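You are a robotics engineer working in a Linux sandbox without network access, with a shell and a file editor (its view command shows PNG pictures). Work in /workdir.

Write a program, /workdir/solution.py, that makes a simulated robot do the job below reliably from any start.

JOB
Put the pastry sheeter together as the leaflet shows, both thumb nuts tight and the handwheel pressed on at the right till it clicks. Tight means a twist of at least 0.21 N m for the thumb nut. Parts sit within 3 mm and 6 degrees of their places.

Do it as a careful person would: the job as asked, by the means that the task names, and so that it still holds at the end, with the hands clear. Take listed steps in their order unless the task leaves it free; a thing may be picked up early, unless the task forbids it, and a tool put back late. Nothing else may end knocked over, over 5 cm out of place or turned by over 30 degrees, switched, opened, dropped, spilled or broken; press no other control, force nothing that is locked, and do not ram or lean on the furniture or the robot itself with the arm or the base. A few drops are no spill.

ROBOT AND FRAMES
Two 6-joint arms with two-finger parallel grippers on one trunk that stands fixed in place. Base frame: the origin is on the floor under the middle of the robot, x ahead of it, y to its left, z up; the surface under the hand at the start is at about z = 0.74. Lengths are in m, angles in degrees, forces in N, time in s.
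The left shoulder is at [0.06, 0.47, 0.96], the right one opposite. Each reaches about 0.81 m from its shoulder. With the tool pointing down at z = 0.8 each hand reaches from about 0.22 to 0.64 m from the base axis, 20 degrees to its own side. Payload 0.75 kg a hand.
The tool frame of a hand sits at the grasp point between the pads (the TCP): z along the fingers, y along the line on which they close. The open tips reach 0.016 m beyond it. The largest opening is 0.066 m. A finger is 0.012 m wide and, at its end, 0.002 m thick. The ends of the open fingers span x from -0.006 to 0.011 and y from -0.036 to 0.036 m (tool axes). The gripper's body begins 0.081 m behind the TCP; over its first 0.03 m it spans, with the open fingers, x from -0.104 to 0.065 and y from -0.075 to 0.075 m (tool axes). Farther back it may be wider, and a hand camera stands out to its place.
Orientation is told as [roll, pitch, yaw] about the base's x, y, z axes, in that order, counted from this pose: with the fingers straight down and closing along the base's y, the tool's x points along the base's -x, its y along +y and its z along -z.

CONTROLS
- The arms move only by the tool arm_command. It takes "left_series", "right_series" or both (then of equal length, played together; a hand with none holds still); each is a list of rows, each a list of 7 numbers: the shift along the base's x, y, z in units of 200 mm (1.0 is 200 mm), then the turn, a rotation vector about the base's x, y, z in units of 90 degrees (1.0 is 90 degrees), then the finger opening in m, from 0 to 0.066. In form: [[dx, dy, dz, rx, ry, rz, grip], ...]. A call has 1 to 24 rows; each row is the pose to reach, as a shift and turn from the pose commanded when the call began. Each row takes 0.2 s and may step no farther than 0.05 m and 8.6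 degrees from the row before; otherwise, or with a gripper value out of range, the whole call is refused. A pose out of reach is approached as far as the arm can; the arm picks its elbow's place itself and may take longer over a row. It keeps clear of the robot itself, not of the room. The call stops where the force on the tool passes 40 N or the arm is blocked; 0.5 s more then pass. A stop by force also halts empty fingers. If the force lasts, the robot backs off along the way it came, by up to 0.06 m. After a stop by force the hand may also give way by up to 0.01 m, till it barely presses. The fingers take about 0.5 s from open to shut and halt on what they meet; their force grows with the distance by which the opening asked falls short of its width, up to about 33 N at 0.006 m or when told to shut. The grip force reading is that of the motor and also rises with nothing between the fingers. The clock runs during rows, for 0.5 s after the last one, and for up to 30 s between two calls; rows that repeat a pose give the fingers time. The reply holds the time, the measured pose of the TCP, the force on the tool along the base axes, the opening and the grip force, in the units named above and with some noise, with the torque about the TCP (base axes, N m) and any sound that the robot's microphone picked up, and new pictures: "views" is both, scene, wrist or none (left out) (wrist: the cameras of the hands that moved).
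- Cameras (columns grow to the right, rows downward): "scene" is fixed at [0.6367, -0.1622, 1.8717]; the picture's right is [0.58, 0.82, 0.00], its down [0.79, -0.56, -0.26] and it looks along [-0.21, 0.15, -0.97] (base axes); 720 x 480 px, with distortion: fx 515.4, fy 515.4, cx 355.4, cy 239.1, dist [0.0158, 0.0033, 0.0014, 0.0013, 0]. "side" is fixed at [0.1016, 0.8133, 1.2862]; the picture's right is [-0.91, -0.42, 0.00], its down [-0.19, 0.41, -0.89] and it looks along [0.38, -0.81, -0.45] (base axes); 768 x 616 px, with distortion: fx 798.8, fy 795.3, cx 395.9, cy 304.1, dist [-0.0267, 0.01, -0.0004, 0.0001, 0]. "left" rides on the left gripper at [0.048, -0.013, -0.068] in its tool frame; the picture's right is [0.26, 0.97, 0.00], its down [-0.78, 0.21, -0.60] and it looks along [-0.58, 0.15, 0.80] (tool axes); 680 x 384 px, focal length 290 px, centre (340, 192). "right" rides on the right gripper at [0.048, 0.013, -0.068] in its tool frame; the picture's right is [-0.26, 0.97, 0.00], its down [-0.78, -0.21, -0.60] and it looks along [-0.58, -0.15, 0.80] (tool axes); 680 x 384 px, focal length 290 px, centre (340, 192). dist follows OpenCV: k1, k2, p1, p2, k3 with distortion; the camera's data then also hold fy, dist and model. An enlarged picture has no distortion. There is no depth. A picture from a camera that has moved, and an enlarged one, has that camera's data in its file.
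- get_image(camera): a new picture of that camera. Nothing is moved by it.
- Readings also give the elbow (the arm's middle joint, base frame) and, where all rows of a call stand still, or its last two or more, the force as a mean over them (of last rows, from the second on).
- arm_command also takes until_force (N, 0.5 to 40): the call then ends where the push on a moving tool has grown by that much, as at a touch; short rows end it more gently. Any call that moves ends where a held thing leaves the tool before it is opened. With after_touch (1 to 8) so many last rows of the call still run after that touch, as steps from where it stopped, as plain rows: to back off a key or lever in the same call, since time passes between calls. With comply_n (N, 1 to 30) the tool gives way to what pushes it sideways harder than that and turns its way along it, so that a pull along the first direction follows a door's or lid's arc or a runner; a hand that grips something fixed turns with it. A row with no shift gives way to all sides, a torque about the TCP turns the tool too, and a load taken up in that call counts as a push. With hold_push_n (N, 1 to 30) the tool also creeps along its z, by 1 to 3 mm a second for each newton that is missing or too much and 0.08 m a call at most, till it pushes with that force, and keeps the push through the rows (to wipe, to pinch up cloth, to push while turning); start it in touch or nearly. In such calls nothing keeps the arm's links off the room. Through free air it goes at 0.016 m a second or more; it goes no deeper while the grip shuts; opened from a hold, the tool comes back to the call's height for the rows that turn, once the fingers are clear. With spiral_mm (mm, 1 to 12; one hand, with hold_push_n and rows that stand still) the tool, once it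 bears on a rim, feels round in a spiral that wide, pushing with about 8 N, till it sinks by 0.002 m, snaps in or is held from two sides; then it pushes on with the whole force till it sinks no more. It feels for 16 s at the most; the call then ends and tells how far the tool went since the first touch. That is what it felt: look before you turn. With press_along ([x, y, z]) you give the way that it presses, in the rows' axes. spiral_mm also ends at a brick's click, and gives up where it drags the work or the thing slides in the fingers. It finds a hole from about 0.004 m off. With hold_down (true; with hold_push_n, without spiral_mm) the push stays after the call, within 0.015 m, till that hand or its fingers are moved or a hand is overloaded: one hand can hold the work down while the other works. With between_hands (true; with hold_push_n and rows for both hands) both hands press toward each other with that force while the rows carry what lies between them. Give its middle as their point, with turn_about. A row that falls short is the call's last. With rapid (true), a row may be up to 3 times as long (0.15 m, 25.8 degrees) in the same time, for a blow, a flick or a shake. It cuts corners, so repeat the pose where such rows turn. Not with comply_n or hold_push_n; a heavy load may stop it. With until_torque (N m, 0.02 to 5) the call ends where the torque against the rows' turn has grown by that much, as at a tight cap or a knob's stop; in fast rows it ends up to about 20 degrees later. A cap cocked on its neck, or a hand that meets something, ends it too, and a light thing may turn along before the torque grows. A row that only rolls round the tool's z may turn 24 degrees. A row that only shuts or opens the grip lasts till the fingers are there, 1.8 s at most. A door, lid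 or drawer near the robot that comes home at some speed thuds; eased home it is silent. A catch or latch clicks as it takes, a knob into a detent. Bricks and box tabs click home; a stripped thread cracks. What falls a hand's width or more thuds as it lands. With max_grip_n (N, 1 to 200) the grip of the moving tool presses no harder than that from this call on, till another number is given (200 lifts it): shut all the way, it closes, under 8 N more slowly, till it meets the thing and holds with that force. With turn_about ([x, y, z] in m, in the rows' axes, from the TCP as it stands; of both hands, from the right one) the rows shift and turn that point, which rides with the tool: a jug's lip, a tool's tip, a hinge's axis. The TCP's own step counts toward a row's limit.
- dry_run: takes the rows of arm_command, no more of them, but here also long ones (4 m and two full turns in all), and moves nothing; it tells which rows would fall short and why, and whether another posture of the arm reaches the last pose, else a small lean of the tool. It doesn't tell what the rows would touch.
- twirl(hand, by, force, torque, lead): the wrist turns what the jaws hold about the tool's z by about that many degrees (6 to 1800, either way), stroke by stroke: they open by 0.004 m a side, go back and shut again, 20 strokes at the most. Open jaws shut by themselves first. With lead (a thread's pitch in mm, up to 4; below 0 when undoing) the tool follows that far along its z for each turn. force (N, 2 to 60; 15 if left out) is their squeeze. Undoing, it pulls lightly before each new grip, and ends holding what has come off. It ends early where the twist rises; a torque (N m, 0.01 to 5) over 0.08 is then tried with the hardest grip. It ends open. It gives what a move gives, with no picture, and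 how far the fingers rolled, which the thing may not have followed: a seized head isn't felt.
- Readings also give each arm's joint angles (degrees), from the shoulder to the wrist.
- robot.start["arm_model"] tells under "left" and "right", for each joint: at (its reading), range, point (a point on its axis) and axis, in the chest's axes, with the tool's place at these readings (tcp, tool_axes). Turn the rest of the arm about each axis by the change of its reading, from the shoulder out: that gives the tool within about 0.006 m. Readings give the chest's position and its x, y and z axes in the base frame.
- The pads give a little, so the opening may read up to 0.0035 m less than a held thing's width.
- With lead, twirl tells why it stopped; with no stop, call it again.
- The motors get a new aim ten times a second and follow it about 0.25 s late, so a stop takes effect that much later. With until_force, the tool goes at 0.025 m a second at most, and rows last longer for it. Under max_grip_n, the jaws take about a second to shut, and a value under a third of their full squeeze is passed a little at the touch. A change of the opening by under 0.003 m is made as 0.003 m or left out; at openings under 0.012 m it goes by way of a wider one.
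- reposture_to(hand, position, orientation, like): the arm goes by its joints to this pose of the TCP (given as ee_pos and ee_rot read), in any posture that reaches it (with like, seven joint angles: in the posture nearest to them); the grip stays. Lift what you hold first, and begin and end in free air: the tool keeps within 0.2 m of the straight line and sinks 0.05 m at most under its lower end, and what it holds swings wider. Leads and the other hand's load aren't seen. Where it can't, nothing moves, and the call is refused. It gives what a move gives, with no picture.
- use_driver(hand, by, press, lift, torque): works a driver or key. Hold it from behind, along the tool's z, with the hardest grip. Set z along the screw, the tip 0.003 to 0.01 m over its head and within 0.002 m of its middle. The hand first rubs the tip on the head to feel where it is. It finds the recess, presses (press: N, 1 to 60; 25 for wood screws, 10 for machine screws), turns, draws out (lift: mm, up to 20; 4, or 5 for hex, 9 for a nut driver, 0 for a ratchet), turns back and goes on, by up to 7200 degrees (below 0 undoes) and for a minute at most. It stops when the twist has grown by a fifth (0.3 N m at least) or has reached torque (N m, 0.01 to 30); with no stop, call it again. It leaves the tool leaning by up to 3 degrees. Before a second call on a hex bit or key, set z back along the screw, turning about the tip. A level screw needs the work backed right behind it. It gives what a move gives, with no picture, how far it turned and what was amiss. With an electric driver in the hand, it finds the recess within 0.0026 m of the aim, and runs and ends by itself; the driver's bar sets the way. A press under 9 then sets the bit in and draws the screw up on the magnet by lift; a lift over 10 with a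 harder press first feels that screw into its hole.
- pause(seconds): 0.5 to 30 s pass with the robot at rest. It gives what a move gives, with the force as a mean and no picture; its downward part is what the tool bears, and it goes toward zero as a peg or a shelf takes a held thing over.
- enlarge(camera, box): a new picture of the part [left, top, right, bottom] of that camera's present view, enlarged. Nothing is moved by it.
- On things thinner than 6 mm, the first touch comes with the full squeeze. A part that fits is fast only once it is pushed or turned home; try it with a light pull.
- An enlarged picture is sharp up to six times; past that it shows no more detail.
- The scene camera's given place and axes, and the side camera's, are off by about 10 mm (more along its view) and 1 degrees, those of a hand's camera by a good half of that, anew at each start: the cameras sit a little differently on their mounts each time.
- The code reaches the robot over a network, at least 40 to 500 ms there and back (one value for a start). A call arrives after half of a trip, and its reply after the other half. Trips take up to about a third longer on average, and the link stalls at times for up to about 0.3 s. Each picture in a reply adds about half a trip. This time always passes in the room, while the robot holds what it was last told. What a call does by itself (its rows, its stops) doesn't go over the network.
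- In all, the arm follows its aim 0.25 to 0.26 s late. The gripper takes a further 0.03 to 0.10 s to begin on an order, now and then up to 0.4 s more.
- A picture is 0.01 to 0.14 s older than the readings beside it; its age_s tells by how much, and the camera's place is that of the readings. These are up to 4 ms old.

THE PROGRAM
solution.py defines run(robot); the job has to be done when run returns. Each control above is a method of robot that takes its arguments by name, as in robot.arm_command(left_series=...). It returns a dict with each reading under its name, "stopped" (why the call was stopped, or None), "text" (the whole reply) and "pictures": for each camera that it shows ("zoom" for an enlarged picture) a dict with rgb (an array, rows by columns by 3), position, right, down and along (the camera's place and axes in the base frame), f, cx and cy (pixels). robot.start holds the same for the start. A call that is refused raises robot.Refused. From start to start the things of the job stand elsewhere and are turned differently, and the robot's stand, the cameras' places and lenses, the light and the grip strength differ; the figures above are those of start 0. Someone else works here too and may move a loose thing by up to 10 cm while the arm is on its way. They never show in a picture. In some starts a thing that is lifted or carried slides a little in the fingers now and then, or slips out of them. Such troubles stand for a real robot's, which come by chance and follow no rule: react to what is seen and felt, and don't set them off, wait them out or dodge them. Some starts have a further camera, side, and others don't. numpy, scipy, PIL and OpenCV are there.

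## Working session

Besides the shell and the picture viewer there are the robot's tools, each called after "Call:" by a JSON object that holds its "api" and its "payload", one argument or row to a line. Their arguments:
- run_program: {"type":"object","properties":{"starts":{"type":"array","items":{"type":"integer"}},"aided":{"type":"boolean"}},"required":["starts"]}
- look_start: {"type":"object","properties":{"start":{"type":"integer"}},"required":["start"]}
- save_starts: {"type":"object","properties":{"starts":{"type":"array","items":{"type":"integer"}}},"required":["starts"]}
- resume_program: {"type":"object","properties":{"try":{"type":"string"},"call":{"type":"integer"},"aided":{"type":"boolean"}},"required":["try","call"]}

Start 0 reads:
time: 0.0
left_ee_pos: [0.3154, 0.1619, 1.0423]
left_ee_rot: [0.6, 0.5, 0.0]
left_contact_force: [-0.1, 0.2, 0.1]
left_moment: [0.01, -0.02, 0.02]
left_opening: 0.0661
left_gripper_force: 0.1
left_joint angles: [50.3, 8.4, 0.0, 82.7, 0.0, 89.7, 50.3]
left_elbow: [0.126, 0.3911, 1.2481]
right_ee_pos: [0.3335, -0.1199, 1.0474]
right_ee_rot: [-0.6, 0.5, -0.1]
right_contact_force: [-0.8, 0.2, -0.2]
right_moment: [0.0, -0.01, -0.03]
right_opening: 0.0661
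right_gripper_force: 0.0
right_joint angles: [52.0, 17.6, 0.0, 68.7, 0.0, 94.5, 52.0]
right_elbow: [0.1511, -0.354, 1.2279]
chest position: [0.0002, -0.0001, 0.9598]
chest axes: [[1.0, -0.0002, 0.0], [0.0002, 1.0, 0.0], [0.0, 0.0, 1.0]]
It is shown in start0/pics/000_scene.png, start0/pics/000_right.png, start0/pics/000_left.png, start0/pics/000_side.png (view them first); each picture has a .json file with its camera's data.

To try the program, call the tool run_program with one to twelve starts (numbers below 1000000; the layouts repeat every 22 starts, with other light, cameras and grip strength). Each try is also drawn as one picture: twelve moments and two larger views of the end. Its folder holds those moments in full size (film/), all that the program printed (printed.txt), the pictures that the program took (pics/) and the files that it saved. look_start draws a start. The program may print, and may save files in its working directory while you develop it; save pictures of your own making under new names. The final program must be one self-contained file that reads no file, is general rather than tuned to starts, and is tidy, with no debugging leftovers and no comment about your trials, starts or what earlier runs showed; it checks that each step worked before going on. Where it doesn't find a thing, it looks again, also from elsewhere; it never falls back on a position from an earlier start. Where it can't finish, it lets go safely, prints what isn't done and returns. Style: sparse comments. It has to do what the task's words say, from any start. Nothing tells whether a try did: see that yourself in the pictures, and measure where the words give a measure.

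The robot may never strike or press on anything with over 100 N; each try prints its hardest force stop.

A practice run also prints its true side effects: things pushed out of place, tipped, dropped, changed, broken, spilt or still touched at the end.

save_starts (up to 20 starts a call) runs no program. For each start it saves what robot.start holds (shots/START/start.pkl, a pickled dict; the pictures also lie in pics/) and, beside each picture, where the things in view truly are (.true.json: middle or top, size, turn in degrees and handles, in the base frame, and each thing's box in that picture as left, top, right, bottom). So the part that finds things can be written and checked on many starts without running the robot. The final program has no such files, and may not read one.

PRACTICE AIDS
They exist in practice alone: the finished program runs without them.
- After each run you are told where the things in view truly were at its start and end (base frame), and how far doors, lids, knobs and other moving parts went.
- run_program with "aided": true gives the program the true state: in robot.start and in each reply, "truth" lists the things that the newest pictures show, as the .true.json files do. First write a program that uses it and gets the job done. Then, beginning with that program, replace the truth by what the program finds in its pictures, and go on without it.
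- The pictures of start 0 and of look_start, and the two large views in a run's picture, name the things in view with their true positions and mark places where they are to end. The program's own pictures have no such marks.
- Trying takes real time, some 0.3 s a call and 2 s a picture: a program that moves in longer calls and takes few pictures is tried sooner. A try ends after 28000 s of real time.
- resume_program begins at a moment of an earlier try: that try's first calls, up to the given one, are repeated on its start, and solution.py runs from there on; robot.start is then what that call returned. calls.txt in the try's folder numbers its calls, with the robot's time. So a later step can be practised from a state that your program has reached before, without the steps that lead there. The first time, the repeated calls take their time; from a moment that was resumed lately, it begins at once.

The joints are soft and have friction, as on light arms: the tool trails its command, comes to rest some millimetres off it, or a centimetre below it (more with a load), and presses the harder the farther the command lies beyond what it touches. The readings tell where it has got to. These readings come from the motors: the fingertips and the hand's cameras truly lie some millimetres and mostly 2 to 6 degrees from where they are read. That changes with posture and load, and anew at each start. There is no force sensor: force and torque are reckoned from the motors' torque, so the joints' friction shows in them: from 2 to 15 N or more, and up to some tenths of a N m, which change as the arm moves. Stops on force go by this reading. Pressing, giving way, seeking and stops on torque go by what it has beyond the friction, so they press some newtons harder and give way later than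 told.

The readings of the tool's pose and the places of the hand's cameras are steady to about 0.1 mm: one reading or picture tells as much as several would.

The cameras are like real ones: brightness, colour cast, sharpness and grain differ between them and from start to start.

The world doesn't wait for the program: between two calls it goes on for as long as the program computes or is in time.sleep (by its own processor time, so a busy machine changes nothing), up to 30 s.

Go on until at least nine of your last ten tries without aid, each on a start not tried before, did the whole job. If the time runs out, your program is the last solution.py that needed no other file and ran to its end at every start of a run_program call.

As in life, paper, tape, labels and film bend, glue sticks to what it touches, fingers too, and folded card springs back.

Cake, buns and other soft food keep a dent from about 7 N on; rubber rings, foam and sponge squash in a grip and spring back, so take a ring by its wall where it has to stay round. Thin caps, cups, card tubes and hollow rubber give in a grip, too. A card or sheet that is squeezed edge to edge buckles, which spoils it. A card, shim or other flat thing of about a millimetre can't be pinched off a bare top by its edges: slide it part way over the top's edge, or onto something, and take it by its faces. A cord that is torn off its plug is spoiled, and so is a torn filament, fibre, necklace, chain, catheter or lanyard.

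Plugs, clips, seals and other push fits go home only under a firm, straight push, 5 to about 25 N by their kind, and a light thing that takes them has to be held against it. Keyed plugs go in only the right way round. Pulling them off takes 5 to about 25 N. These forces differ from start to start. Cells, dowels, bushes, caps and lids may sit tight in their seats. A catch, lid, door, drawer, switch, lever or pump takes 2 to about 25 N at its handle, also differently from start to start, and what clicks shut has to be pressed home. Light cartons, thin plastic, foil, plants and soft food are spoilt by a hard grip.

```bash
cd /workdir; ls -laR . | head -50; nproc; python3 -V; pip list 2>/dev/null
```

```text
.:
total 16
drwxr-xr-x  4 agent agent 4096 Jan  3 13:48 .
drwxr-xr-x 22 root  root  4096 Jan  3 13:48 ..
drwxr-xr-x  2 agent agent 4096 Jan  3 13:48 pics
drwxr-xr-x  3 agent agent 4096 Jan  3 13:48 start0

./pics:
total 8
drwxr-xr-x 2 agent agent 4096 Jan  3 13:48 .
drwxr-xr-x 4 agent agent 4096 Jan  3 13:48 ..

./start0:
total 12
drwxr-xr-x 3 agent agent 4096 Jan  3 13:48 .
drwxr-xr-x 4 agent agent 4096 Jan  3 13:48 ..
drwxr-xr-x 2 agent agent 4096 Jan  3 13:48 pics

./start0/pics:
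total 2016
drwxr-xr-x 2 agent agent   4096 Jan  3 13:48 .
drwxr-xr-x 3 agent agent   4096 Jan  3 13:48 ..
-rw-r--r-- 1 agent agent    198 Jan  1  1970 000_left.json
-rw-r--r-- 1 agent agent 386481 Jan  1  1970 000_left.png
-rw-r--r-- 1 agent agent    200 Jan  1  1970 000_right.json
-rw-r--r-- 1 agent agent 409611 Jan  1  1970 000_right.png
-rw-r--r-- 1 agent agent    274 Jan  1  1970 000_scene.json
-rw-r--r-- 1 agent agent 519053 Jan  1  1970 000_scene.png
-rw-r--r-- 1 agent agent    273 Jan  1  1970 000_side.json
-rw-r--r-- 1 agent agent 716744 Jan  1  1970 000_side.png
2
Python 3.13.15
```

View /workdir/start0/pics/000_scene.png

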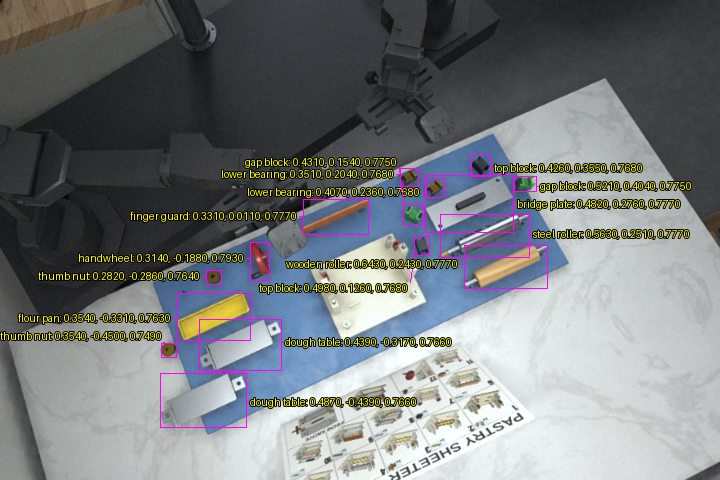

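View /workdir/start0/pics/000_side.png

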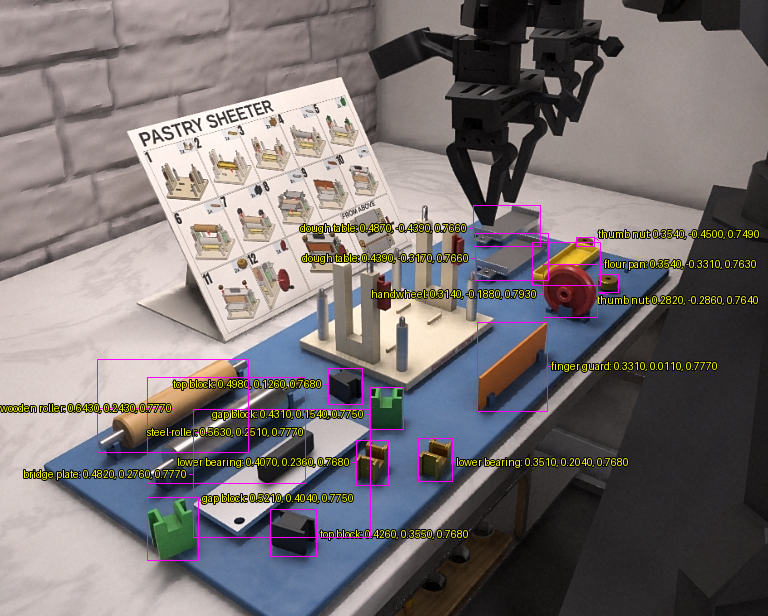

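View /workdir/start0/pics/000_left.png

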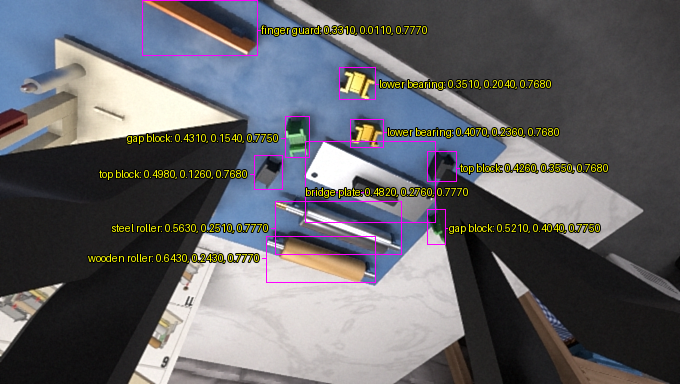

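View /workdir/start0/pics/000_right.png

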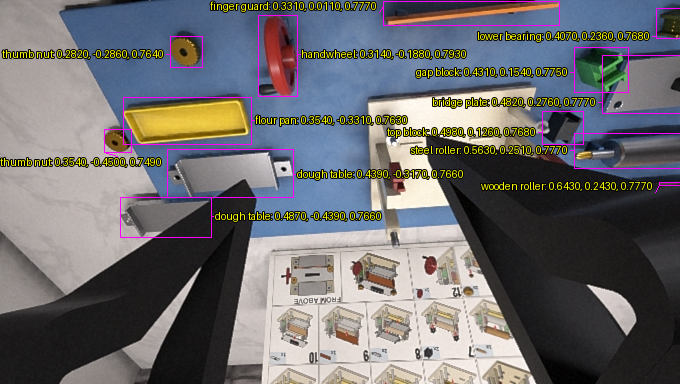

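Call:
{"api": "save_starts", "payload": {
  "starts": [0,1,2,3,4,5,6,7,8,9,10,11,12,13,14,15,16,17,18,19]
}}

```text
shots/0: start.pkl, pics/000_scene.true.json, pics/000_right.true.json, pics/000_left.true.json, pics/000_side.true.json
shots/1: start.pkl, pics/000_scene.true.json, pics/000_right.true.json, pics/000_left.true.json, pics/000_side.true.json
shots/2: start.pkl, pics/000_scene.true.json, pics/000_right.true.json, pics/000_left.true.json, pics/000_side.true.json
shots/3: start.pkl, pics/000_scene.true.json, pics/000_right.true.json, pics/000_left.true.json, pics/000_side.true.json
shots/4: start.pkl, pics/000_scene.true.json, pics/000_right.true.json, pics/000_left.true.json, pics/000_side.true.json
shots/5: start.pkl, pics/000_scene.true.json, pics/000_right.true.json, pics/000_left.true.json, pics/000_side.true.json
shots/6: start.pkl, pics/000_scene.true.json, pics/000_right.true.json, pics/000_left.true.json, pics/000_side.true.json
shots/7: start.pkl, pics/000_scene.true.json, pics/000_right.true.json, pics/000_left.true.json, pics/000_side.true.json
shots/8: start.pkl, pics/000_scene.true.json, pics/000_right.true.json, pics/000_left.true.json, pics/000_side.true.json
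shots/9: start.pkl, pics/000_scene.true.json, pics/000_right.true.json, pics/000_left.true.json, pics/000_side.true.json
shots/10: start.pkl, pics/000_scene.true.json, pics/000_right.true.json, pics/000_left.true.json, pics/000_side.true.json
shots/11: start.pkl, pics/000_scene.true.json, pics/000_right.true.json, pics/000_left.true.json, pics/000_side.true.json
shots/12: start.pkl, pics/000_scene.true.json, pics/000_right.true.json, pics/000_left.true.json, pics/000_side.true.json
shots/13: start.pkl, pics/000_scene.true.json, pics/000_right.true.json, pics/000_left.true.json, pics/000_side.true.json
shots/14: start.pkl, pics/000_scene.true.json, pics/000_right.true.json, pics/000_left.true.json, pics/000_side.true.json
shots/15: start.pkl, pics/000_scene.true.json, pics/000_right.true.json, pics/000_left.true.json, pics/000_side.true.json
shots/16: start.pkl, pics/000_scene.true.json, pics/000_right.true.json, pics/000_left.true.json, pics/000_side.true.json
shots/17: start.pkl, pics/000_scene.true.json, pics/000_right.true.json, pics/000_left.true.json, pics/000_side.true.json
shots/18: start.pkl, pics/000_scene.true.json, pics/000_right.true.json, pics/000_left.true.json, pics/000_side.true.json
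shots/19: start.pkl, pics/000_scene.true.json, pics/000_right.true.json, pics/000_left.true.json, pics/000_side.true.json
```

```bash
cd /workdir; cat start0/pics/*.json; python3 -c "
import numpy, scipy, cv2, PIL; print(numpy.__version__, scipy.__version__, cv2.__version__, PIL.__version__)"; python3 -c "import matplotlib" ; python3 -c "import torch"; python3 -c "import sklearn"; python3 -c "import numba"; which gcc g++ cc clang; free -g; df -h .
```

```text
{"position": [0.2676, 0.1479, 1.1113], "right": [-0.2555, 0.9668, 0.0107], "down": [0.7804, 0.1997, 0.5924], "along": [0.5706, 0.1597, -0.8055], "f": 290.4, "cx": 340.0, "cy": 192.0, "age_s": 0.023}{"position": [0.2887, -0.108, 1.1147], "right": [0.2572, 0.9662, -0.0134], "down": [0.7797, -0.1993, 0.5936], "along": [0.5709, -0.1631, -0.8047], "f": 290.4, "cx": 340.0, "cy": 192.0, "age_s": 0.025}{"position": [0.6367, -0.1622, 1.8717], "right": [0.5766, 0.817, 0.0], "down": [0.7891, -0.5569, -0.2592], "along": [-0.2118, 0.1494, -0.9658], "f": 515.4, "cx": 355.4, "cy": 239.1, "fy": 515.4, "dist": [0.0158, 0.0033, 0.0014, 0.0013, 0], "model": "radial", "age_s": 0.102}{"position": [0.1016, 0.8133, 1.2862], "right": [-0.906, -0.4233, 0.0], "down": [-0.1925, 0.412, -0.8906], "along": [0.377, -0.8069, -0.4547], "f": 798.8, "cx": 395.9, "cy": 304.1, "fy": 795.3, "dist": [-0.0267, 0.01, -0.0004, 0.0001, 0], "model": "radial", "age_s": 0.072}2.3.5 1.16.1 4.12.0 12.3.0
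               total        used        free      shared  buff/cache   available
Mem:               3           0           3           0           0           3
Swap:              0           0           0
Filesystem      Size  Used Avail Use% Mounted on
/dev/vda        252G  1.5G   80G   2% /Traceback (most recent call last):
  File "<string>", line 1, in <module>
    import matplotlib
ModuleNotFoundError: No module named 'matplotlib'
Traceback (most recent call last):
  File "<string>", line 1, in <module>
    import torch
ModuleNotFoundError: No module named 'torch'
Traceback (most recent call last):
  File "<string>", line 1, in <module>
    import sklearn
ModuleNotFoundError: No module named 'sklearn'
Traceback (most recent call last):
  File "<string>", line 1, in <module>
    import numba
ModuleNotFoundError: No module named 'numba'
which: no gcc in (/usr/local/sbin:/usr/local/bin:/usr/sbin:/usr/bin:/sbin:/bin)
which: no g++ in (/usr/local/sbin:/usr/local/bin:/usr/sbin:/usr/bin:/sbin:/bin)
which: no cc in (/usr/local/sbin:/usr/local/bin:/usr/sbin:/usr/bin:/sbin:/bin)
which: no clang in (/usr/local/sbin:/usr/local/bin:/usr/sbin:/usr/bin:/sbin:/bin)
```

```bash
cd /workdir; ls shots/0 shots/0/pics; cat shots/0/pics/000_scene.true.json; python3 -c "
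import pickle
s=pickle.load(open('shots/0/start.pkl','rb'))
for k,v in s.items():
    if k=='pictures':
        for c,p in v.items(): print(c,{a:(b if a!='rgb' else b.shape) for a,b in p.items()})
    else: print(k,v)
"
```

```text
shots/0:
pics
start.pkl

shots/0/pics:
000_left.json
000_left.png
000_left.true.json
000_right.json
000_right.png
000_right.true.json
000_scene.json
000_scene.png
000_scene.true.json
000_side.json
000_side.png
000_side.true.json
{"time_s": 0.0, "things": [{"name": "flour pan", "centre": [0.354, -0.331, 0.763], "size": [0.15, 0.045, 0.016], "yaw": -101.0, "tilt": 0, "foot_top_z": [0.755, 0.771], "box": [177, 293, 250, 340]}, {"name": "lower bearing", "centre": [0.407, 0.236, 0.768], "size": [0.021, 0.034, 0.027], "yaw": -177.0, "tilt": 0, "foot_top_z": [0.755, 0.781], "box": [426, 178, 444, 197]}, {"name": "lower bearing", "centre": [0.351, 0.204, 0.768], "size": [0.021, 0.034, 0.027], "yaw": -1.0, "tilt": 0, "foot_top_z": [0.755, 0.781], "box": [400, 168, 418, 186]}, {"name": "gap block", "centre": [0.431, 0.154, 0.775], "size": [0.021, 0.034, 0.041], "yaw": 113.0, "tilt": 0, "foot_top_z": [0.755, 0.796], "box": [403, 205, 423, 224]}, {"name": "gap block", "centre": [0.521, 0.404, 0.775], "size": [0.021, 0.034, 0.041], "yaw": -32.0, "tilt": 0, "foot_top_z": [0.755, 0.796], "box": [514, 176, 536, 191]}, {"name": "top block", "centre": [0.498, 0.126, 0.768], "size": [0.021, 0.034, 0.027], "yaw": -110.0, "tilt": 0, "foot_top_z": [0.755, 0.782], "box": [414, 236, 429, 255]}, {"name": "top block", "centre": [0.426, 0.355, 0.768], "size": [0.021, 0.034, 0.027], "yaw": 93.0, "tilt": 0, "foot_top_z": [0.755, 0.782], "box": [471, 155, 490, 176]}, {"name": "steel roller", "centre": [0.563, 0.251, 0.777], "size": [0.038, 0.038, 0.217], "yaw": -11.0, "tilt":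 90, "foot_top_z": [0.756, 0.798], "box": [440, 214, 529, 257]}, {"name": "wooden roller", "centre": [0.643, 0.243, 0.777], "size": [0.038, 0.038, 0.2], "yaw": -11.0, "tilt": 90, "foot_top_z": [0.756, 0.798], "box": [464, 245, 547, 288]}, {"name": "dough table", "centre": [0.439, -0.317, 0.766], "size": [0.178, 0.056, 0.023], "yaw": -101.0, "tilt": 0, "foot_top_z": [0.755, 0.778], "box": [199, 319, 281, 370]}, {"name": "dough table", "centre": [0.487, -0.439, 0.766], "size": [0.178, 0.056, 0.023], "yaw": -102.0, "tilt": 0, "foot_top_z": [0.755, 0.778], "box": [160, 373, 246, 427]}, {"name": "finger guard", "centre": [0.331, 0.011, 0.777], "size": [0.159, 0.003, 0.045], "yaw": -101.0, "tilt": 0, "foot_top_z": [0.755, 0.8], "box": [303, 199, 368, 234]}, {"name": "bridge plate", "centre": [0.482, 0.276, 0.777], "size": [0.192, 0.06, 0.028], "yaw": -101.0, "tilt": 0, "foot_top_z": [0.763, 0.791], "box": [425, 175, 513, 232]}, {"name": "thumb nut", "centre": [0.282, -0.286, 0.764], "size": [0.029, 0.029, 0.018], "yaw": -101.0, "tilt": 0, "foot_top_z": [0.755, 0.773], "box": [206, 270, 221, 284]}, {"name": "thumb nut", "centre": [0.354, -0.45, 0.749], "size": [0.029, 0.029, 0.018], "yaw": 172.0, "tilt": 0, "foot_top_z": [0.74, 0.758], "box": [161, 343, 176, 357]}, {"name": "handwheel", "centre": [0.314, -0.188, 0.793], "size": [0.076, 0.076, 0.047], "yaw": -11.0, "tilt": 90, "foot_top_z": [0.753, 0.833], "box": [250, 242, 269, 280]}]}stopped None
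text time: 0.0
left_ee_pos: [0.3154, 0.1619, 1.0423]
left_ee_rot: [0.6, 0.5, 0.0]
left_contact_force: [-0.1, 0.2, 0.1]
left_moment: [0.01, -0.02, 0.02]
left_opening: 0.0661
left_gripper_force: 0.1
left_joint angles: [50.3, 8.4, 0.0, 82.7, 0.0, 89.7, 50.3]
left_elbow: [0.126, 0.3911, 1.2481]
right_ee_pos: [0.3335, -0.1199, 1.0474]
right_ee_rot: [-0.6, 0.5, -0.1]
right_contact_force: [-0.8, 0.2, -0.2]
right_moment: [0.0, -0.01, -0.03]
right_opening: 0.0661
right_gripper_force: 0.0
right_joint angles: [52.0, 17.6, 0.0, 68.7, 0.0, 94.5, 52.0]
right_elbow: [0.1511, -0.354, 1.2279]
chest position: [0.0002, -0.0001, 0.9598]
chest axes: [[1.0, -0.0002, 0.0], [0.0002, 1.0, 0.0], [0.0, 0.0, 1.0]]
time 0.0
left_ee_pos [0.3154, 0.1619, 1.0423]
left_ee_rot [0.6, 0.5, 0.0]
left_contact_force [-0.1, 0.2, 0.1]
left_moment [0.01, -0.02, 0.02]
left_opening 0.0661
left_gripper_force 0.1
left_joint angles [50.3, 8.4, 0.0, 82.7, 0.0, 89.7, 50.3]
left_elbow [0.126, 0.3911, 1.2481]
right_ee_pos [0.3335, -0.1199, 1.0474]
right_ee_rot [-0.6, 0.5, -0.1]
right_contact_force [-0.8, 0.2, -0.2]
right_moment [0.0, -0.01, -0.03]
right_opening 0.0661
right_gripper_force 0.0
right_joint angles [52.0, 17.6, 0.0, 68.7, 0.0, 94.5, 52.0]
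right_elbow [0.1511, -0.354, 1.2279]
chest position [0.0002, -0.0001, 0.9598]
chest axes [[1.0, -0.0002, 0.0], [0.0002, 1.0, 0.0], [0.0, 0.0, 1.0]]
scene {'position': array([ 0.6367, -0.1622,  1.8717]), 'right': array([0.5766, 0.817 , 0.    ]), 'down': array([ 0.7891, -0.5569, -0.2592]), 'along': array([-0.2118,  0.1494, -0.9658]), 'f': 515.4, 'cx': 355.4, 'cy': 239.1, 'fy': 515.4, 'dist': array([0.0158, 0.0033, 0.0014, 0.0013, 0.    ]), 'model': 'radial', 'age_s': 0.102, 'rgb': (480, 720, 3)}
right {'position': array([ 0.2887, -0.108 ,  1.1147]), 'right': array([ 0.2572,  0.9662, -0.0134]), 'down': array([ 0.7797, -0.1993,  0.5936]), 'along': array([ 0.5709, -0.1631, -0.8047]), 'f': 290.4, 'cx': 340.0, 'cy': 192.0, 'age_s': 0.025, 'rgb': (384, 680, 3)}
left {'position': array([0.2676, 0.1479, 1.1113]), 'right': array([-0.2555,  0.9668,  0.0107]), 'down': array([0.7804, 0.1997, 0.5924]), 'along': array([ 0.5706,  0.1597, -0.8055]), 'f': 290.4, 'cx': 340.0, 'cy': 192.0, 'age_s': 0.023, 'rgb': (384, 680, 3)}
side {'position': array([0.1016, 0.8133, 1.2862]), 'right': array([-0.906 , -0.4233,  0.    ]), 'down': array([-0.1925,  0.412 , -0.8906]), 'along': array([ 0.377 , -0.8069, -0.4547]), 'f': 798.8, 'cx': 395.9, 'cy': 304.1, 'fy': 795.3, 'dist': array([-0.0267,  0.01  , -0.0004,  0.0001,  0.    ]), 'model': 'radial', 'age_s': 0.072, 'rgb': (616, 768, 3)}
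arm_model {'left': {'at': [50.32, 8.45, 0.0, 82.68, 0.01, 89.66, 50.27], 'range': [[-175.0, 175.0], [-104.0, 70.0], [0.0, 0.0], [2.0, 178.0], [-175.0, 175.0], [-105.0, 126.0], [-175.0, 175.0]], 'point': [[0.06, 0.47, -0.048], [0.06, 0.47, 0.0], [0.06, 0.47, 0.0], [0.1258, 0.3907, 0.288], [0.2534, 0.2368, 0.2841], [0.3173, 0.1599, 0.2821], [0.3163, 0.161, 0.1774]], 'axis': [[0.0, 0.0, -1.0], [0.7696, 0.6385, 0.0], [0.0, 0.0, 0.0], [0.7696, 0.6385, 0.0], [-0.6384, 0.7695, 0.0196], [0.7696, 0.6385, -0.0002], [0.009, -0.0104, 0.9999]], 'slides': [False, False, False, False, False, False, False], 'tcp': [0.3155, 0.162, 0.0824], 'tool_axes': [[-1.0, 0.0, 0.0082], [0.0001, 0.9999, 0.0104], [-0.0082, 0.0104, -0.9999]]}, 'right': {'at': [52.01, 17.65, 0.0, 68.65, 0.03, 94.48, 52.02], 'range': [[-175.0, 175.0], [-104.0, 70.0], [0.0, 0.0], [2.0, 178.0], [-175.0, 175.0], [-105.0, 126.0], [-175.0, 175.0]], 'point': [[0.06, -0.47, -0.0481], [0.06, -0.47, 0.0], [0.06, -0.47, 0.0], [0.1509, -0.3536, 0.2678], [0.2738, -0.1963, 0.2807], [0.3352, -0.1177, 0.2872], [0.3343, -0.1187, 0.1824]], 'axis': [[0.0, 0.0, 1.0], [-0.7881, 0.6155, 0.0], [0.0, 0.0, 0.0], [-0.7881, 0.6155, 0.0], [0.6143, 0.7865, 0.0645], [-0.7881, 0.6155, 0.0005], [-0.0087, -0.0104, -0.9999]], 'slides': [False, False, False, False, False, False, False], 'tcp': [0.3335, -0.1197, 0.0875], 'tool_axes': [[-1.0, 0.001, 0.0079], [0.0009, 0.9999, -0.0104], [-0.0079, -0.0104, -0.9999]]}}
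```

Call:
{"api": "save_starts", "payload": {
  "starts": [20,21,22,23,24,25,26,27,28,29,30,31,32,33,34,35,36,37,38,39]
}}

```text
shots/20: start.pkl, pics/000_scene.true.json, pics/000_right.true.json, pics/000_left.true.json, pics/000_side.true.json
shots/21: start.pkl, pics/000_scene.true.json, pics/000_right.true.json, pics/000_left.true.json, pics/000_side.true.json
shots/22: start.pkl, pics/000_scene.true.json, pics/000_right.true.json, pics/000_left.true.json, pics/000_side.true.json
shots/23: start.pkl, pics/000_scene.true.json, pics/000_right.true.json, pics/000_left.true.json, pics/000_side.true.json
shots/24: start.pkl, pics/000_scene.true.json, pics/000_right.true.json, pics/000_left.true.json, pics/000_side.true.json
shots/25: start.pkl, pics/000_scene.true.json, pics/000_right.true.json, pics/000_left.true.json, pics/000_side.true.json
shots/26: start.pkl, pics/000_scene.true.json, pics/000_right.true.json, pics/000_left.true.json, pics/000_side.true.json
shots/27: start.pkl, pics/000_scene.true.json, pics/000_right.true.json, pics/000_left.true.json, pics/000_side.true.json
shots/28: start.pkl, pics/000_scene.true.json, pics/000_right.true.json, pics/000_left.true.json, pics/000_side.true.json
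shots/29: start.pkl, pics/000_scene.true.json, pics/000_right.true.json, pics/000_left.true.json, pics/000_side.true.json
shots/30: start.pkl, pics/000_scene.true.json, pics/000_right.true.json, pics/000_left.true.json, pics/000_side.true.json
shots/31: start.pkl, pics/000_scene.true.json, pics/000_right.true.json, pics/000_left.true.json, pics/000_side.true.json
shots/32: start.pkl, pics/000_scene.true.json, pics/000_right.true.json, pics/000_left.true.json, pics/000_side.true.json
shots/33: start.pkl, pics/000_scene.true.json, pics/000_right.true.json, pics/000_left.true.json, pics/000_side.true.json
shots/34: start.pkl, pics/000_scene.true.json, pics/000_right.true.json, pics/000_left.true.json, pics/000_side.true.json
shots/35: start.pkl, pics/000_scene.true.json, pics/000_right.true.json, pics/000_left.true.json, pics/000_side.true.json
shots/36: start.pkl, pics/000_scene.true.json, pics/000_right.true.json, pics/000_left.true.json, pics/000_side.true.json
shots/37: start.pkl, pics/000_scene.true.json, pics/000_right.true.json, pics/000_left.true.json, pics/000_side.true.json
shots/38: start.pkl, pics/000_scene.true.json, pics/000_right.true.json, pics/000_left.true.json, pics/000_side.true.json
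shots/39: start.pkl, pics/000_scene.true.json, pics/000_right.true.json, pics/000_left.true.json, pics/000_side.true.json
```

```bash
cd /workdir; mkdir -p v; cat > sheet.py <<'E'
import sys, cv2, numpy as np
def sheet(files, out, cols=3, w=640, labels=None):
    ims=[]
    for i,f in enumerate(files):
        im=cv2.imread(f) if isinstance(f,str) else f
        h=int(round(im.shape[0]*w/im.shape[1]))
        im=cv2.resize(im,(w,h),interpolation=cv2.INTER_AREA if w<im.shape[1] else cv2.INTER_CUBIC)
        lab=labels[i] if labels else (f[-28:] if isinstance(f,str) else str(i))
        cv2.putText(im,str(lab),(4,14),0,0.45,(0,0,0),3);cv2.putText(im,str(lab),(4,14),0,0.45,(0,255,255),1)
        ims.append(im)
    H=max(i.shape[0] for i in ims)
    ims=[cv2.copyMakeBorder(i,0,H-i.shape[0],0,0,0) for i in ims]
    while len(ims)%cols: ims.append(np.zeros_like(ims[0]))
    cv2.imwrite(out,np.vstack([np.hstack(ims[i:i+cols]) for i in range(0,len(ims),cols)]))
if __name__=='__main__':
    sheet(sys.argv[4:],sys.argv[1],int(sys.argv[2]),int(sys.argv[3]))
E
python3 sheet.py v/a.png 3 640 shots/{1,2,3,4,5,6,7,8,9}/pics/000_scene.png; python3 sheet.py v/b.png 3 640 shots/{10,11,12,13,14,15,16,17,18}/pics/000_scene.png
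```

```text
(no output)
```

View /workdir/v/a.png

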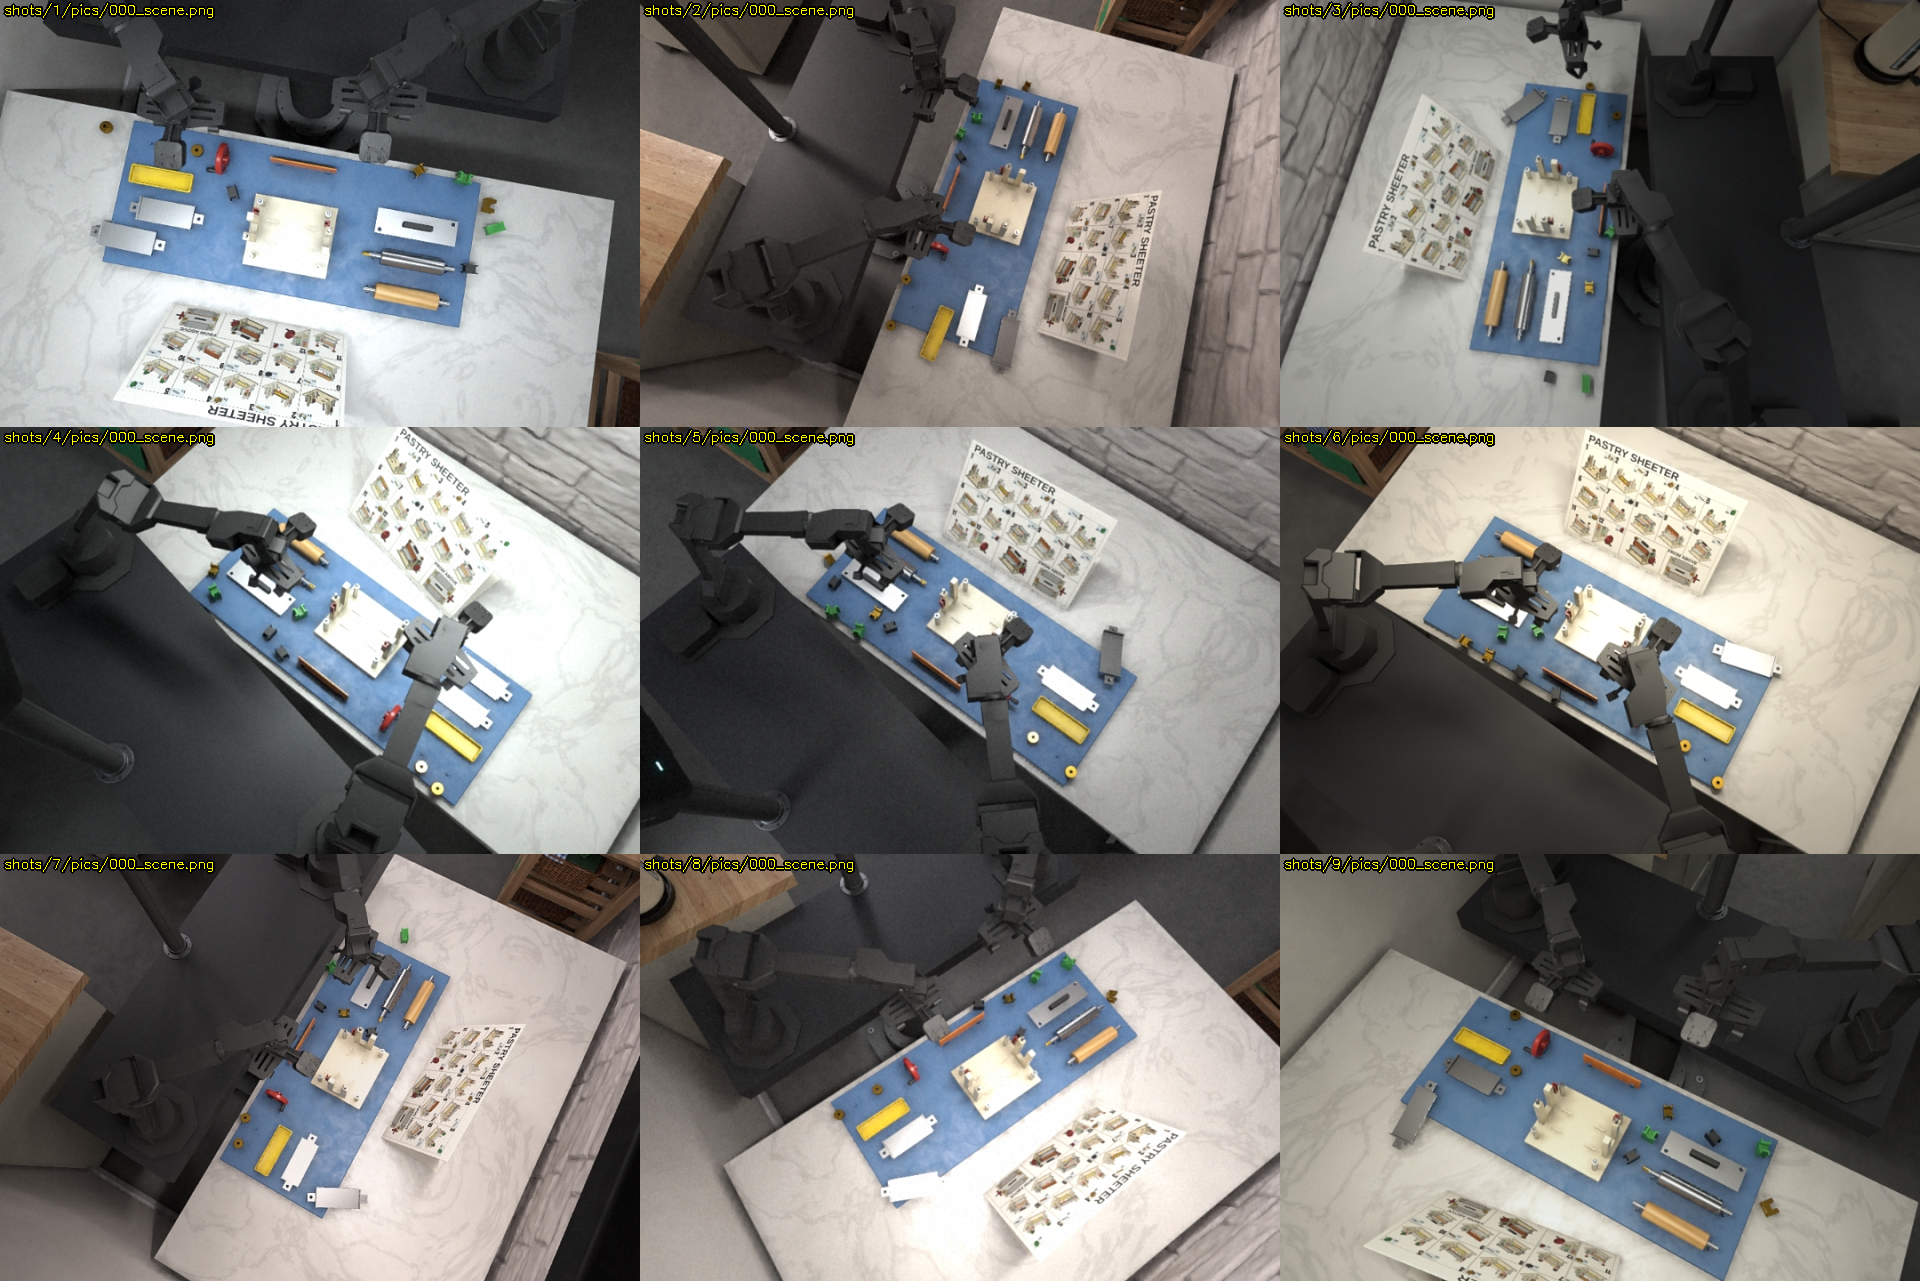

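```bash
cd /workdir; python3 - <<'E'
import pickle, json, glob, numpy as np
for s in range(40):
    st=pickle.load(open(f'shots/{s}/start.pkl','rb'))
    p=st['pictures']
    print(s, {c:(p[c]['rgb'].shape[:2], round(p[c]['f'])) for c in p}, p['scene']['position'], p.get('side',{}).get('position'), st['left_ee_pos'], st['right_ee_pos'])
E
cat > solution.py <<'E'
import numpy as np
def run(robot):
    for k in robot.start: print(k)
    print([m for m in dir(robot) if not m.startswith('_')])
    r=robot.enlarge(camera='side', box=[120,70,420,350])
    print(r['text'])
    print(r['pictures']['zoom']['rgb'].shape, {k:v for k,v in r['pictures']['zoom'].items() if k!='rgb'})
    for b in ([130,110,260,215],[240,85,370,190],[155,180,285,285],[270,150,400,255],[180,240,310,345],[290,190,500,400],[90,340,330,530],[320,360,460,490],[470,190,630,330],[130,480,330,570],[460,310,560,420]):
        r=robot.enlarge(camera='side', box=b)
        print(r['time'])
E
```

```text
0 {'scene': ((480, 720), 515), 'right': ((384, 680), 290), 'left': ((384, 680), 290), 'side': ((616, 768), 799)} [ 0.6367 -0.1622  1.8717] [0.1016 0.8133 1.2862] [0.3154, 0.1619, 1.0423] [0.3335, -0.1199, 1.0474]
1 {'scene': ((480, 720), 531), 'right': ((384, 680), 290), 'left': ((384, 680), 290), 'side': ((616, 768), 707)} [0.5943 0.1055 1.8989] [0.1793 0.9586 1.1416] [0.3157, 0.1606, 1.0566] [0.3816, -0.169, 0.987]
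2 {'scene': ((480, 720), 416), 'right': ((384, 680), 290), 'left': ((384, 680), 290), 'side': ((616, 768), 768)} [ 0.483  -0.3738  1.8695] [0.0815 0.8592 1.1978] [0.2783, 0.0837, 1.0655] [0.3555, -0.2202, 1.0092]
3 {'scene': ((480, 720), 429), 'right': ((384, 680), 290), 'left': ((384, 680), 290), 'side': ((616, 768), 697)} [0.38   0.2899 1.871 ] [0.3365 0.8746 1.2372] [0.2894, -0.0068, 0.9856] [0.3987, -0.4085, 1.0251]
4 {'scene': ((480, 720), 644), 'right': ((384, 680), 290), 'left': ((384, 680), 290), 'side': ((616, 768), 647)} [-0.0101 -0.4335  2.1332] [0.7014 0.7498 1.1551] [0.2891, 0.0212, 1.0566] [0.3921, -0.3446, 1.0732]
5 {'scene': ((480, 720), 644), 'right': ((384, 680), 290), 'left': ((384, 680), 290), 'side': ((616, 768), 726)} [ 0.0571 -0.3519  2.2121] [0.6942 0.8965 1.2471] [0.3174, 0.1579, 1.0883] [0.3137, -0.1654, 1.0382]
6 {'scene': ((480, 720), 644), 'right': ((384, 680), 290), 'left': ((384, 680), 290), 'side': ((616, 768), 732)} [ 0.0862 -0.2512  2.1825] [0.6267 0.8315 1.2171] [0.3359, 0.1124, 1.0089] [0.3096, -0.1722, 1.0857]
7 {'scene': ((480, 720), 547), 'right': ((384, 680), 290), 'left': ((384, 680), 290), 'side': ((616, 768), 814)} [ 0.5375 -0.3859  2.2333] [-0.4433  1.4262  1.5016] [0.3331, 0.1216, 1.047] [0.3, -0.1887, 1.0938]
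8 {'scene': ((480, 720), 447), 'right': ((384, 680), 290), 'left': ((384, 680), 290), 'side': ((616, 768), 737)} [ 0.6896 -0.267   1.8671] [0.2561 0.9475 1.2041] [0.3275, 0.1351, 1.0529] [0.3316, -0.1242, 0.9872]
9 {'scene': ((480, 720), 542), 'right': ((384, 680), 290), 'left': ((384, 680), 290), 'side': ((616, 768), 751)} [0.7984 0.2281 1.8583] [0.0183 0.8807 1.3181] [0.3065, 0.178, 1.0991] [0.3328, -0.1195, 0.9871]
10 {'scene': ((480, 720), 644), 'right': ((384, 680), 290), 'left': ((384, 680), 290), 'side': ((616, 768), 814)} [-0.0266  0.0081  2.2173] [0.0164 1.2621 1.4876] [0.3254, 0.2633, 1.0949] [0.3484, -0.065, 1.0145]
11 {'scene': ((480, 720), 644), 'right': ((384, 680), 290), 'left': ((384, 680), 290), 'side': ((616, 768), 723)} [ 0.0702 -0.1169  2.2495] [0.2732 0.9047 1.2587] [0.3476, 0.0709, 0.9869] [0.3641, -0.2057, 1.0443]
12 {'scene': ((480, 720), 540), 'right': ((384, 680), 290), 'left': ((384, 680), 290), 'side': ((616, 768), 717)} [ 0.1761 -0.3254  1.906 ] [-0.3917  0.3438  1.3311] [0.3543, -0.0025, 0.9846] [0.2681, -0.3538, 1.0758]
13 {'scene': ((480, 720), 454), 'right': ((384, 680), 290), 'left': ((384, 680), 290), 'side': ((616, 768), 814)} [ 0.1357 -0.2477  1.798 ] [-0.013   1.1659  1.347 ] [0.3257, 0.1401, 1.0433] [0.3256, -0.1388, 1.0399]
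14 {'scene': ((480, 720), 411), 'right': ((384, 680), 290), 'left': ((384, 680), 290), 'side': ((616, 768), 661)} [ 0.4072 -0.4124  1.8726] [0.3891 0.7205 1.2132] [0.2893, -0.0129, 0.9849] [0.3326, -0.3046, 1.0973]
15 {'scene': ((480, 720), 386), 'right': ((384, 680), 290), 'left': ((384, 680), 290), 'side': ((616, 768), 676)} [0.4535 0.2873 1.8482] [-0.4261  0.3558  1.1872] [0.3445, 0.085, 1.0295] [0.2639, -0.1204, 1.0894]
16 {'scene': ((480, 720), 485), 'right': ((384, 680), 290), 'left': ((384, 680), 290), 'side': ((616, 768), 722)} [ 0.2504 -0.1668  1.862 ] [-0.4268  0.4524  1.2983] [0.3614, 0.2111, 1.0587] [0.2613, -0.126, 1.0819]
17 {'scene': ((480, 720), 435), 'right': ((384, 680), 290), 'left': ((384, 680), 290), 'side': ((616, 768), 675)} [0.2609 0.0839 1.8845] [0.264  0.9248 1.139 ] [0.3448, 0.0811, 0.9871] [0.3296, -0.2573, 1.0816]
18 {'scene': ((480, 720), 549), 'right': ((384, 680), 290), 'left': ((384, 680), 290), 'side': ((616, 768), 630)} [0.5256 0.0085 1.9238] [0.2577 0.9072 1.2976] [0.3407, 0.0969, 1.029] [0.3188, -0.1546, 1.0592]
19 {'scene': ((480, 720), 414), 'right': ((384, 680), 290), 'left': ((384, 680), 290), 'side': ((616, 768), 695)} [0.6431 0.0989 1.8224] [0.07   0.6755 1.2116] [0.352, 0.0357, 1.0079] [0.3428, -0.3139, 1.115]
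20 {'scene': ((480, 720), 450), 'right': ((384, 680), 290), 'left': ((384, 680), 290), 'side': ((616, 768), 716)} [0.3376 0.1354 1.8893] [0.6443 0.7501 1.3269] [0.2895, -0.0112, 0.9846] [0.3864, -0.3928, 1.1094]
21 {'scene': ((480, 720), 644), 'right': ((384, 680), 290), 'left': ((384, 680), 290), 'side': ((616, 768), 631)} [ 0.0108 -0.2742  2.2066] [0.2513 0.7789 1.3137] [0.2871, 0.0394, 1.0424] [0.395, -0.3023, 1.0183]
22 {'scene': ((480, 720), 411), 'right': ((384, 680), 290), 'left': ((384, 680), 290), 'side': ((616, 768), 772)} [ 0.5459 -0.323   1.8531] [0.185  0.865  1.2124] [0.3722, 0.1903, 1.0122] [0.3187, -0.1554, 1.0637]
23 {'scene': ((480, 720), 644), 'right': ((384, 680), 290), 'left': ((384, 680), 290), 'side': ((616, 768), 681)} [0.136  0.1119 2.2318] [0.0649 0.8809 1.2698] [0.3289, 0.1304, 0.9869] [0.3133, -0.1651, 1.0684]
24 {'scene': ((480, 720), 524), 'right': ((384, 680), 290), 'left': ((384, 680), 290), 'side': ((616, 768), 814)} [0.5035 0.0668 1.921 ] [0.1437 1.2398 1.243 ] [0.3469, 0.0703, 0.9867] [0.343, -0.2398, 1.0873]
25 {'scene': ((480, 720), 614), 'right': ((384, 680), 290), 'left': ((384, 680), 290), 'side': ((616, 768), 814)} [0.1573 0.3949 2.1862] [0.148  1.5251 1.6   ] [0.3534, 0.0179, 0.9853] [0.3941, -0.3694, 1.092]
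26 {'scene': ((480, 720), 644), 'right': ((384, 680), 290), 'left': ((384, 680), 290), 'side': ((616, 768), 603)} [ 0.8562 -0.1658  2.1371] [ 0.0117 -0.0624  1.813 ] [0.2892, -0.0116, 0.9855] [0.3114, -0.3244, 1.095]
27 {'scene': ((480, 720), 644), 'right': ((384, 680), 290), 'left': ((384, 680), 290), 'side': ((616, 768), 736)} [-0.0391  0.0336  2.2341] [0.6543 0.9346 1.1595] [0.3238, 0.144, 1.0316] [0.3325, -0.1217, 1.0284]
28 {'scene': ((480, 720), 624), 'right': ((384, 680), 290), 'left': ((384, 680), 290), 'side': ((616, 768), 814)} [ 0.6015 -0.025   1.8638] [-0.2742  0.9529  1.436 ] [0.2753, 0.0921, 1.0585] [0.2996, -0.1892, 1.0947]
29 {'scene': ((480, 720), 432), 'right': ((384, 680), 290), 'left': ((384, 680), 290), 'side': ((616, 768), 814)} [0.4213 0.3068 1.8962] [-0.3675  1.4371  1.5782] [0.3459, 0.0747, 0.9866] [0.3994, -0.2444, 1.0229]
30 {'scene': ((480, 720), 575), 'right': ((384, 680), 290), 'left': ((384, 680), 290), 'side': ((616, 768), 801)} [0.6898 0.1945 1.8872] [0.2285 0.9505 1.1704] [0.3717, 0.1914, 1.0312] [0.3167, -0.1589, 1.0656]
31 {'scene': ((480, 720), 499), 'right': ((384, 680), 290), 'left': ((384, 680), 290), 'side': ((616, 768), 773)} [ 0.5032 -0.0345  1.9385] [-0.2027  0.7435  1.286 ] [0.2695, 0.1083, 1.0793] [0.3401, -0.0992, 1.0103]
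32 {'scene': ((480, 720), 508), 'right': ((384, 680), 290), 'left': ((384, 680), 290), 'side': ((616, 768), 731)} [ 0.3357 -0.1667  1.9045] [-0.0077  0.9226  1.3104] [0.384, 0.3223, 1.0111] [0.2833, -0.0631, 1.0631]
33 {'scene': ((480, 720), 578), 'right': ((384, 680), 290), 'left': ((384, 680), 290), 'side': ((616, 768), 756)} [ 0.6789 -0.3886  2.2056] [0.1739 0.9113 1.1811] [0.343, 0.0902, 1.0252] [0.3, -0.1886, 1.1056]
34 {'scene': ((480, 720), 644), 'right': ((384, 680), 290), 'left': ((384, 680), 290), 'side': ((616, 768), 749)} [ 0.1423 -0.2088  1.9114] [-0.313   0.4664  1.2985] [0.3537, 0.0233, 0.9848] [0.3728, -0.4275, 1.0504]
35 {'scene': ((480, 720), 644), 'right': ((384, 680), 290), 'left': ((384, 680), 290), 'side': ((616, 768), 718)} [0.8744 0.0759 2.126 ] [0.2407 0.8737 1.2801] [0.3332, 0.1218, 1.033] [0.3176, -0.1562, 1.0348]
36 {'scene': ((480, 720), 644), 'right': ((384, 680), 290), 'left': ((384, 680), 290), 'side': ((616, 768), 720)} [ 0.5105 -0.326   2.2504] [0.19   0.7104 1.1378] [0.3542, 0.0078, 0.9849] [0.3671, -0.381, 1.0645]
37 {'scene': ((480, 720), 572), 'right': ((384, 680), 290), 'left': ((384, 680), 290), 'side': ((616, 768), 675)} [ 0.1733 -0.199   1.8829] [-0.4024  0.3059  1.3167] [0.3455, 0.0776, 0.987] [0.3201, -0.1511, 1.0126]
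38 {'scene': ((480, 720), 644), 'right': ((384, 680), 290), 'left': ((384, 680), 290), 'side': ((616, 768), 814)} [-0.0953 -0.1771  2.143 ] [0.638  1.2731 1.295 ] [0.3675, 0.2001, 1.024] [0.3311, -0.1265, 1.0084]
39 {'scene': ((480, 720), 644), 'right': ((384, 680), 290), 'left': ((384, 680), 290), 'side': ((616, 768), 637)} [0.0359 0.208  2.1811] [0.1425 0.8625 1.2679] [0.3498, 0.0553, 0.9866] [0.3123, -0.1667, 1.0514]
```

Call:
{"api": "run_program", "payload": {
  "starts": [0],
  "aided": true
}}

```text
start 0: the program crashed; ended at 0 s after 2 calls; force stops 0; side effects: none; picture: runs/003_start0/film.png
truly, at the start (base frame, m): flour pan middle [0.354, -0.331, 0.763], turned -101.0 degrees; lower bearing middle [0.407, 0.236, 0.768], turned -177.0 degrees; lower bearing middle [0.351, 0.204, 0.768], turned -1.0 degrees; gap block middle [0.431, 0.154, 0.775], turned 113.0 degrees; gap block middle [0.521, 0.404, 0.775], turned -32.0 degrees; top block middle [0.498, 0.126, 0.768], turned -110.0 degrees; top block middle [0.426, 0.355, 0.768], turned 93.0 degrees; steel roller middle [0.563, 0.251, 0.777], turned -11.0 degrees; wooden roller middle [0.643, 0.243, 0.777], turned -11.0 degrees; dough table middle [0.439, -0.317, 0.766], turned -101.0 degrees; dough table middle [0.487, -0.439, 0.766], turned -102.0 degrees; finger guard middle [0.331, 0.011, 0.777], turned -101.0 degrees; bridge plate middle [0.482, 0.276, 0.777], turned -101.0 degrees; thumb nut middle [0.282, -0.286, 0.764], turned -101.0 degrees; thumb nut middle [0.354, -0.45, 0.749], turned 172.0 degrees; handwheel middle [0.314, -0.188, 0.793], turned -11.0 degrees
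truly, at the end (base frame, m): flour pan middle [0.354, -0.331, 0.763], turned -101.0 degrees; lower bearing middle [0.407, 0.236, 0.768], turned -177.0 degrees; lower bearing middle [0.351, 0.204, 0.768], turned -1.0 degrees; gap block middle [0.431, 0.154, 0.775], turned 113.0 degrees; gap block middle [0.521, 0.404, 0.775], turned -32.0 degrees; top block middle [0.498, 0.126, 0.768], turned -110.0 degrees; top block middle [0.426, 0.355, 0.768], turned 93.0 degrees; steel roller middle [0.563, 0.251, 0.777], turned -11.0 degrees; wooden roller middle [0.643, 0.243, 0.777], turned -11.0 degrees; dough table middle [0.439, -0.317, 0.766], turned -101.0 degrees; dough table middle [0.487, -0.439, 0.766], turned -102.0 degrees; finger guard middle [0.331, 0.011, 0.777], turned -101.0 degrees; bridge plate middle [0.482, 0.276, 0.777], turned -101.0 degrees; thumb nut middle [0.282, -0.286, 0.764], turned -101.0 degrees; thumb nut middle [0.354, -0.45, 0.749], turned 172.0 degrees; handwheel middle [0.314, -0.188, 0.793], turned -11.0 degrees
stopped
text
time
left_ee_pos
left_ee_rot
left_contact_force
left_moment
left_opening
left_gripper_force
left_joint angles
left_elbow
right_ee_pos
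right_ee_rot
right_contact_force
right_moment
right_opening
right_gripper_force
right_joint angles
right_elbow
chest position
chest axes
truth
pictures
arm_model
['Refused', 'start']
2.18 times; it has an f, cx and cy of its own
(614, 768, 3) {'position': array([0.1016, 0.8133, 1.2862]), 'right': array([-0.906 , -0.4233,  0.    ]), 'down': array([-0.1925,  0.412 , -0.8906]), 'along': array([ 0.377 , -0.8069, -0.4547]), 'f': 1737.5, 'cx': 659.2, 'cy': 513.7, 'age_s': 0.095}
Traceback (most recent call last):
  File "solution.py", line 10, in run
    print(r['time'])
          ~^^^^^^^^
KeyError: 'time'
```

```bash
cd /workdir; cat > solution.py <<'E'
import numpy as np
def run(robot):
    print(robot.start['truth'])
    for b in ([130,110,260,215],[240,85,370,190],[155,180,285,285],[270,150,400,255],[180,240,310,345],[290,190,500,400],[90,340,330,530],[320,360,460,490],[470,190,630,330],[130,480,330,570],[460,310,560,420]):
        r=robot.enlarge(camera='side', box=b)
    print(r.keys())
E
ls -R runs | head -30
```

```text
runs:
003_start0

runs/003_start0:
calls.txt
film
film.png
pics
printed.txt
solution.py

runs/003_start0/film:
00_0s.png
01_0s.png
02_0s.png
03_0s.png
04_0s.png
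05_0s.png
06_0s.png
07_0s.png
08_0s.png
09_0s.png
10_0s.png
11_0s.png

runs/003_start0/pics:
000_left.json
000_left.png
000_right.json
000_right.png
```

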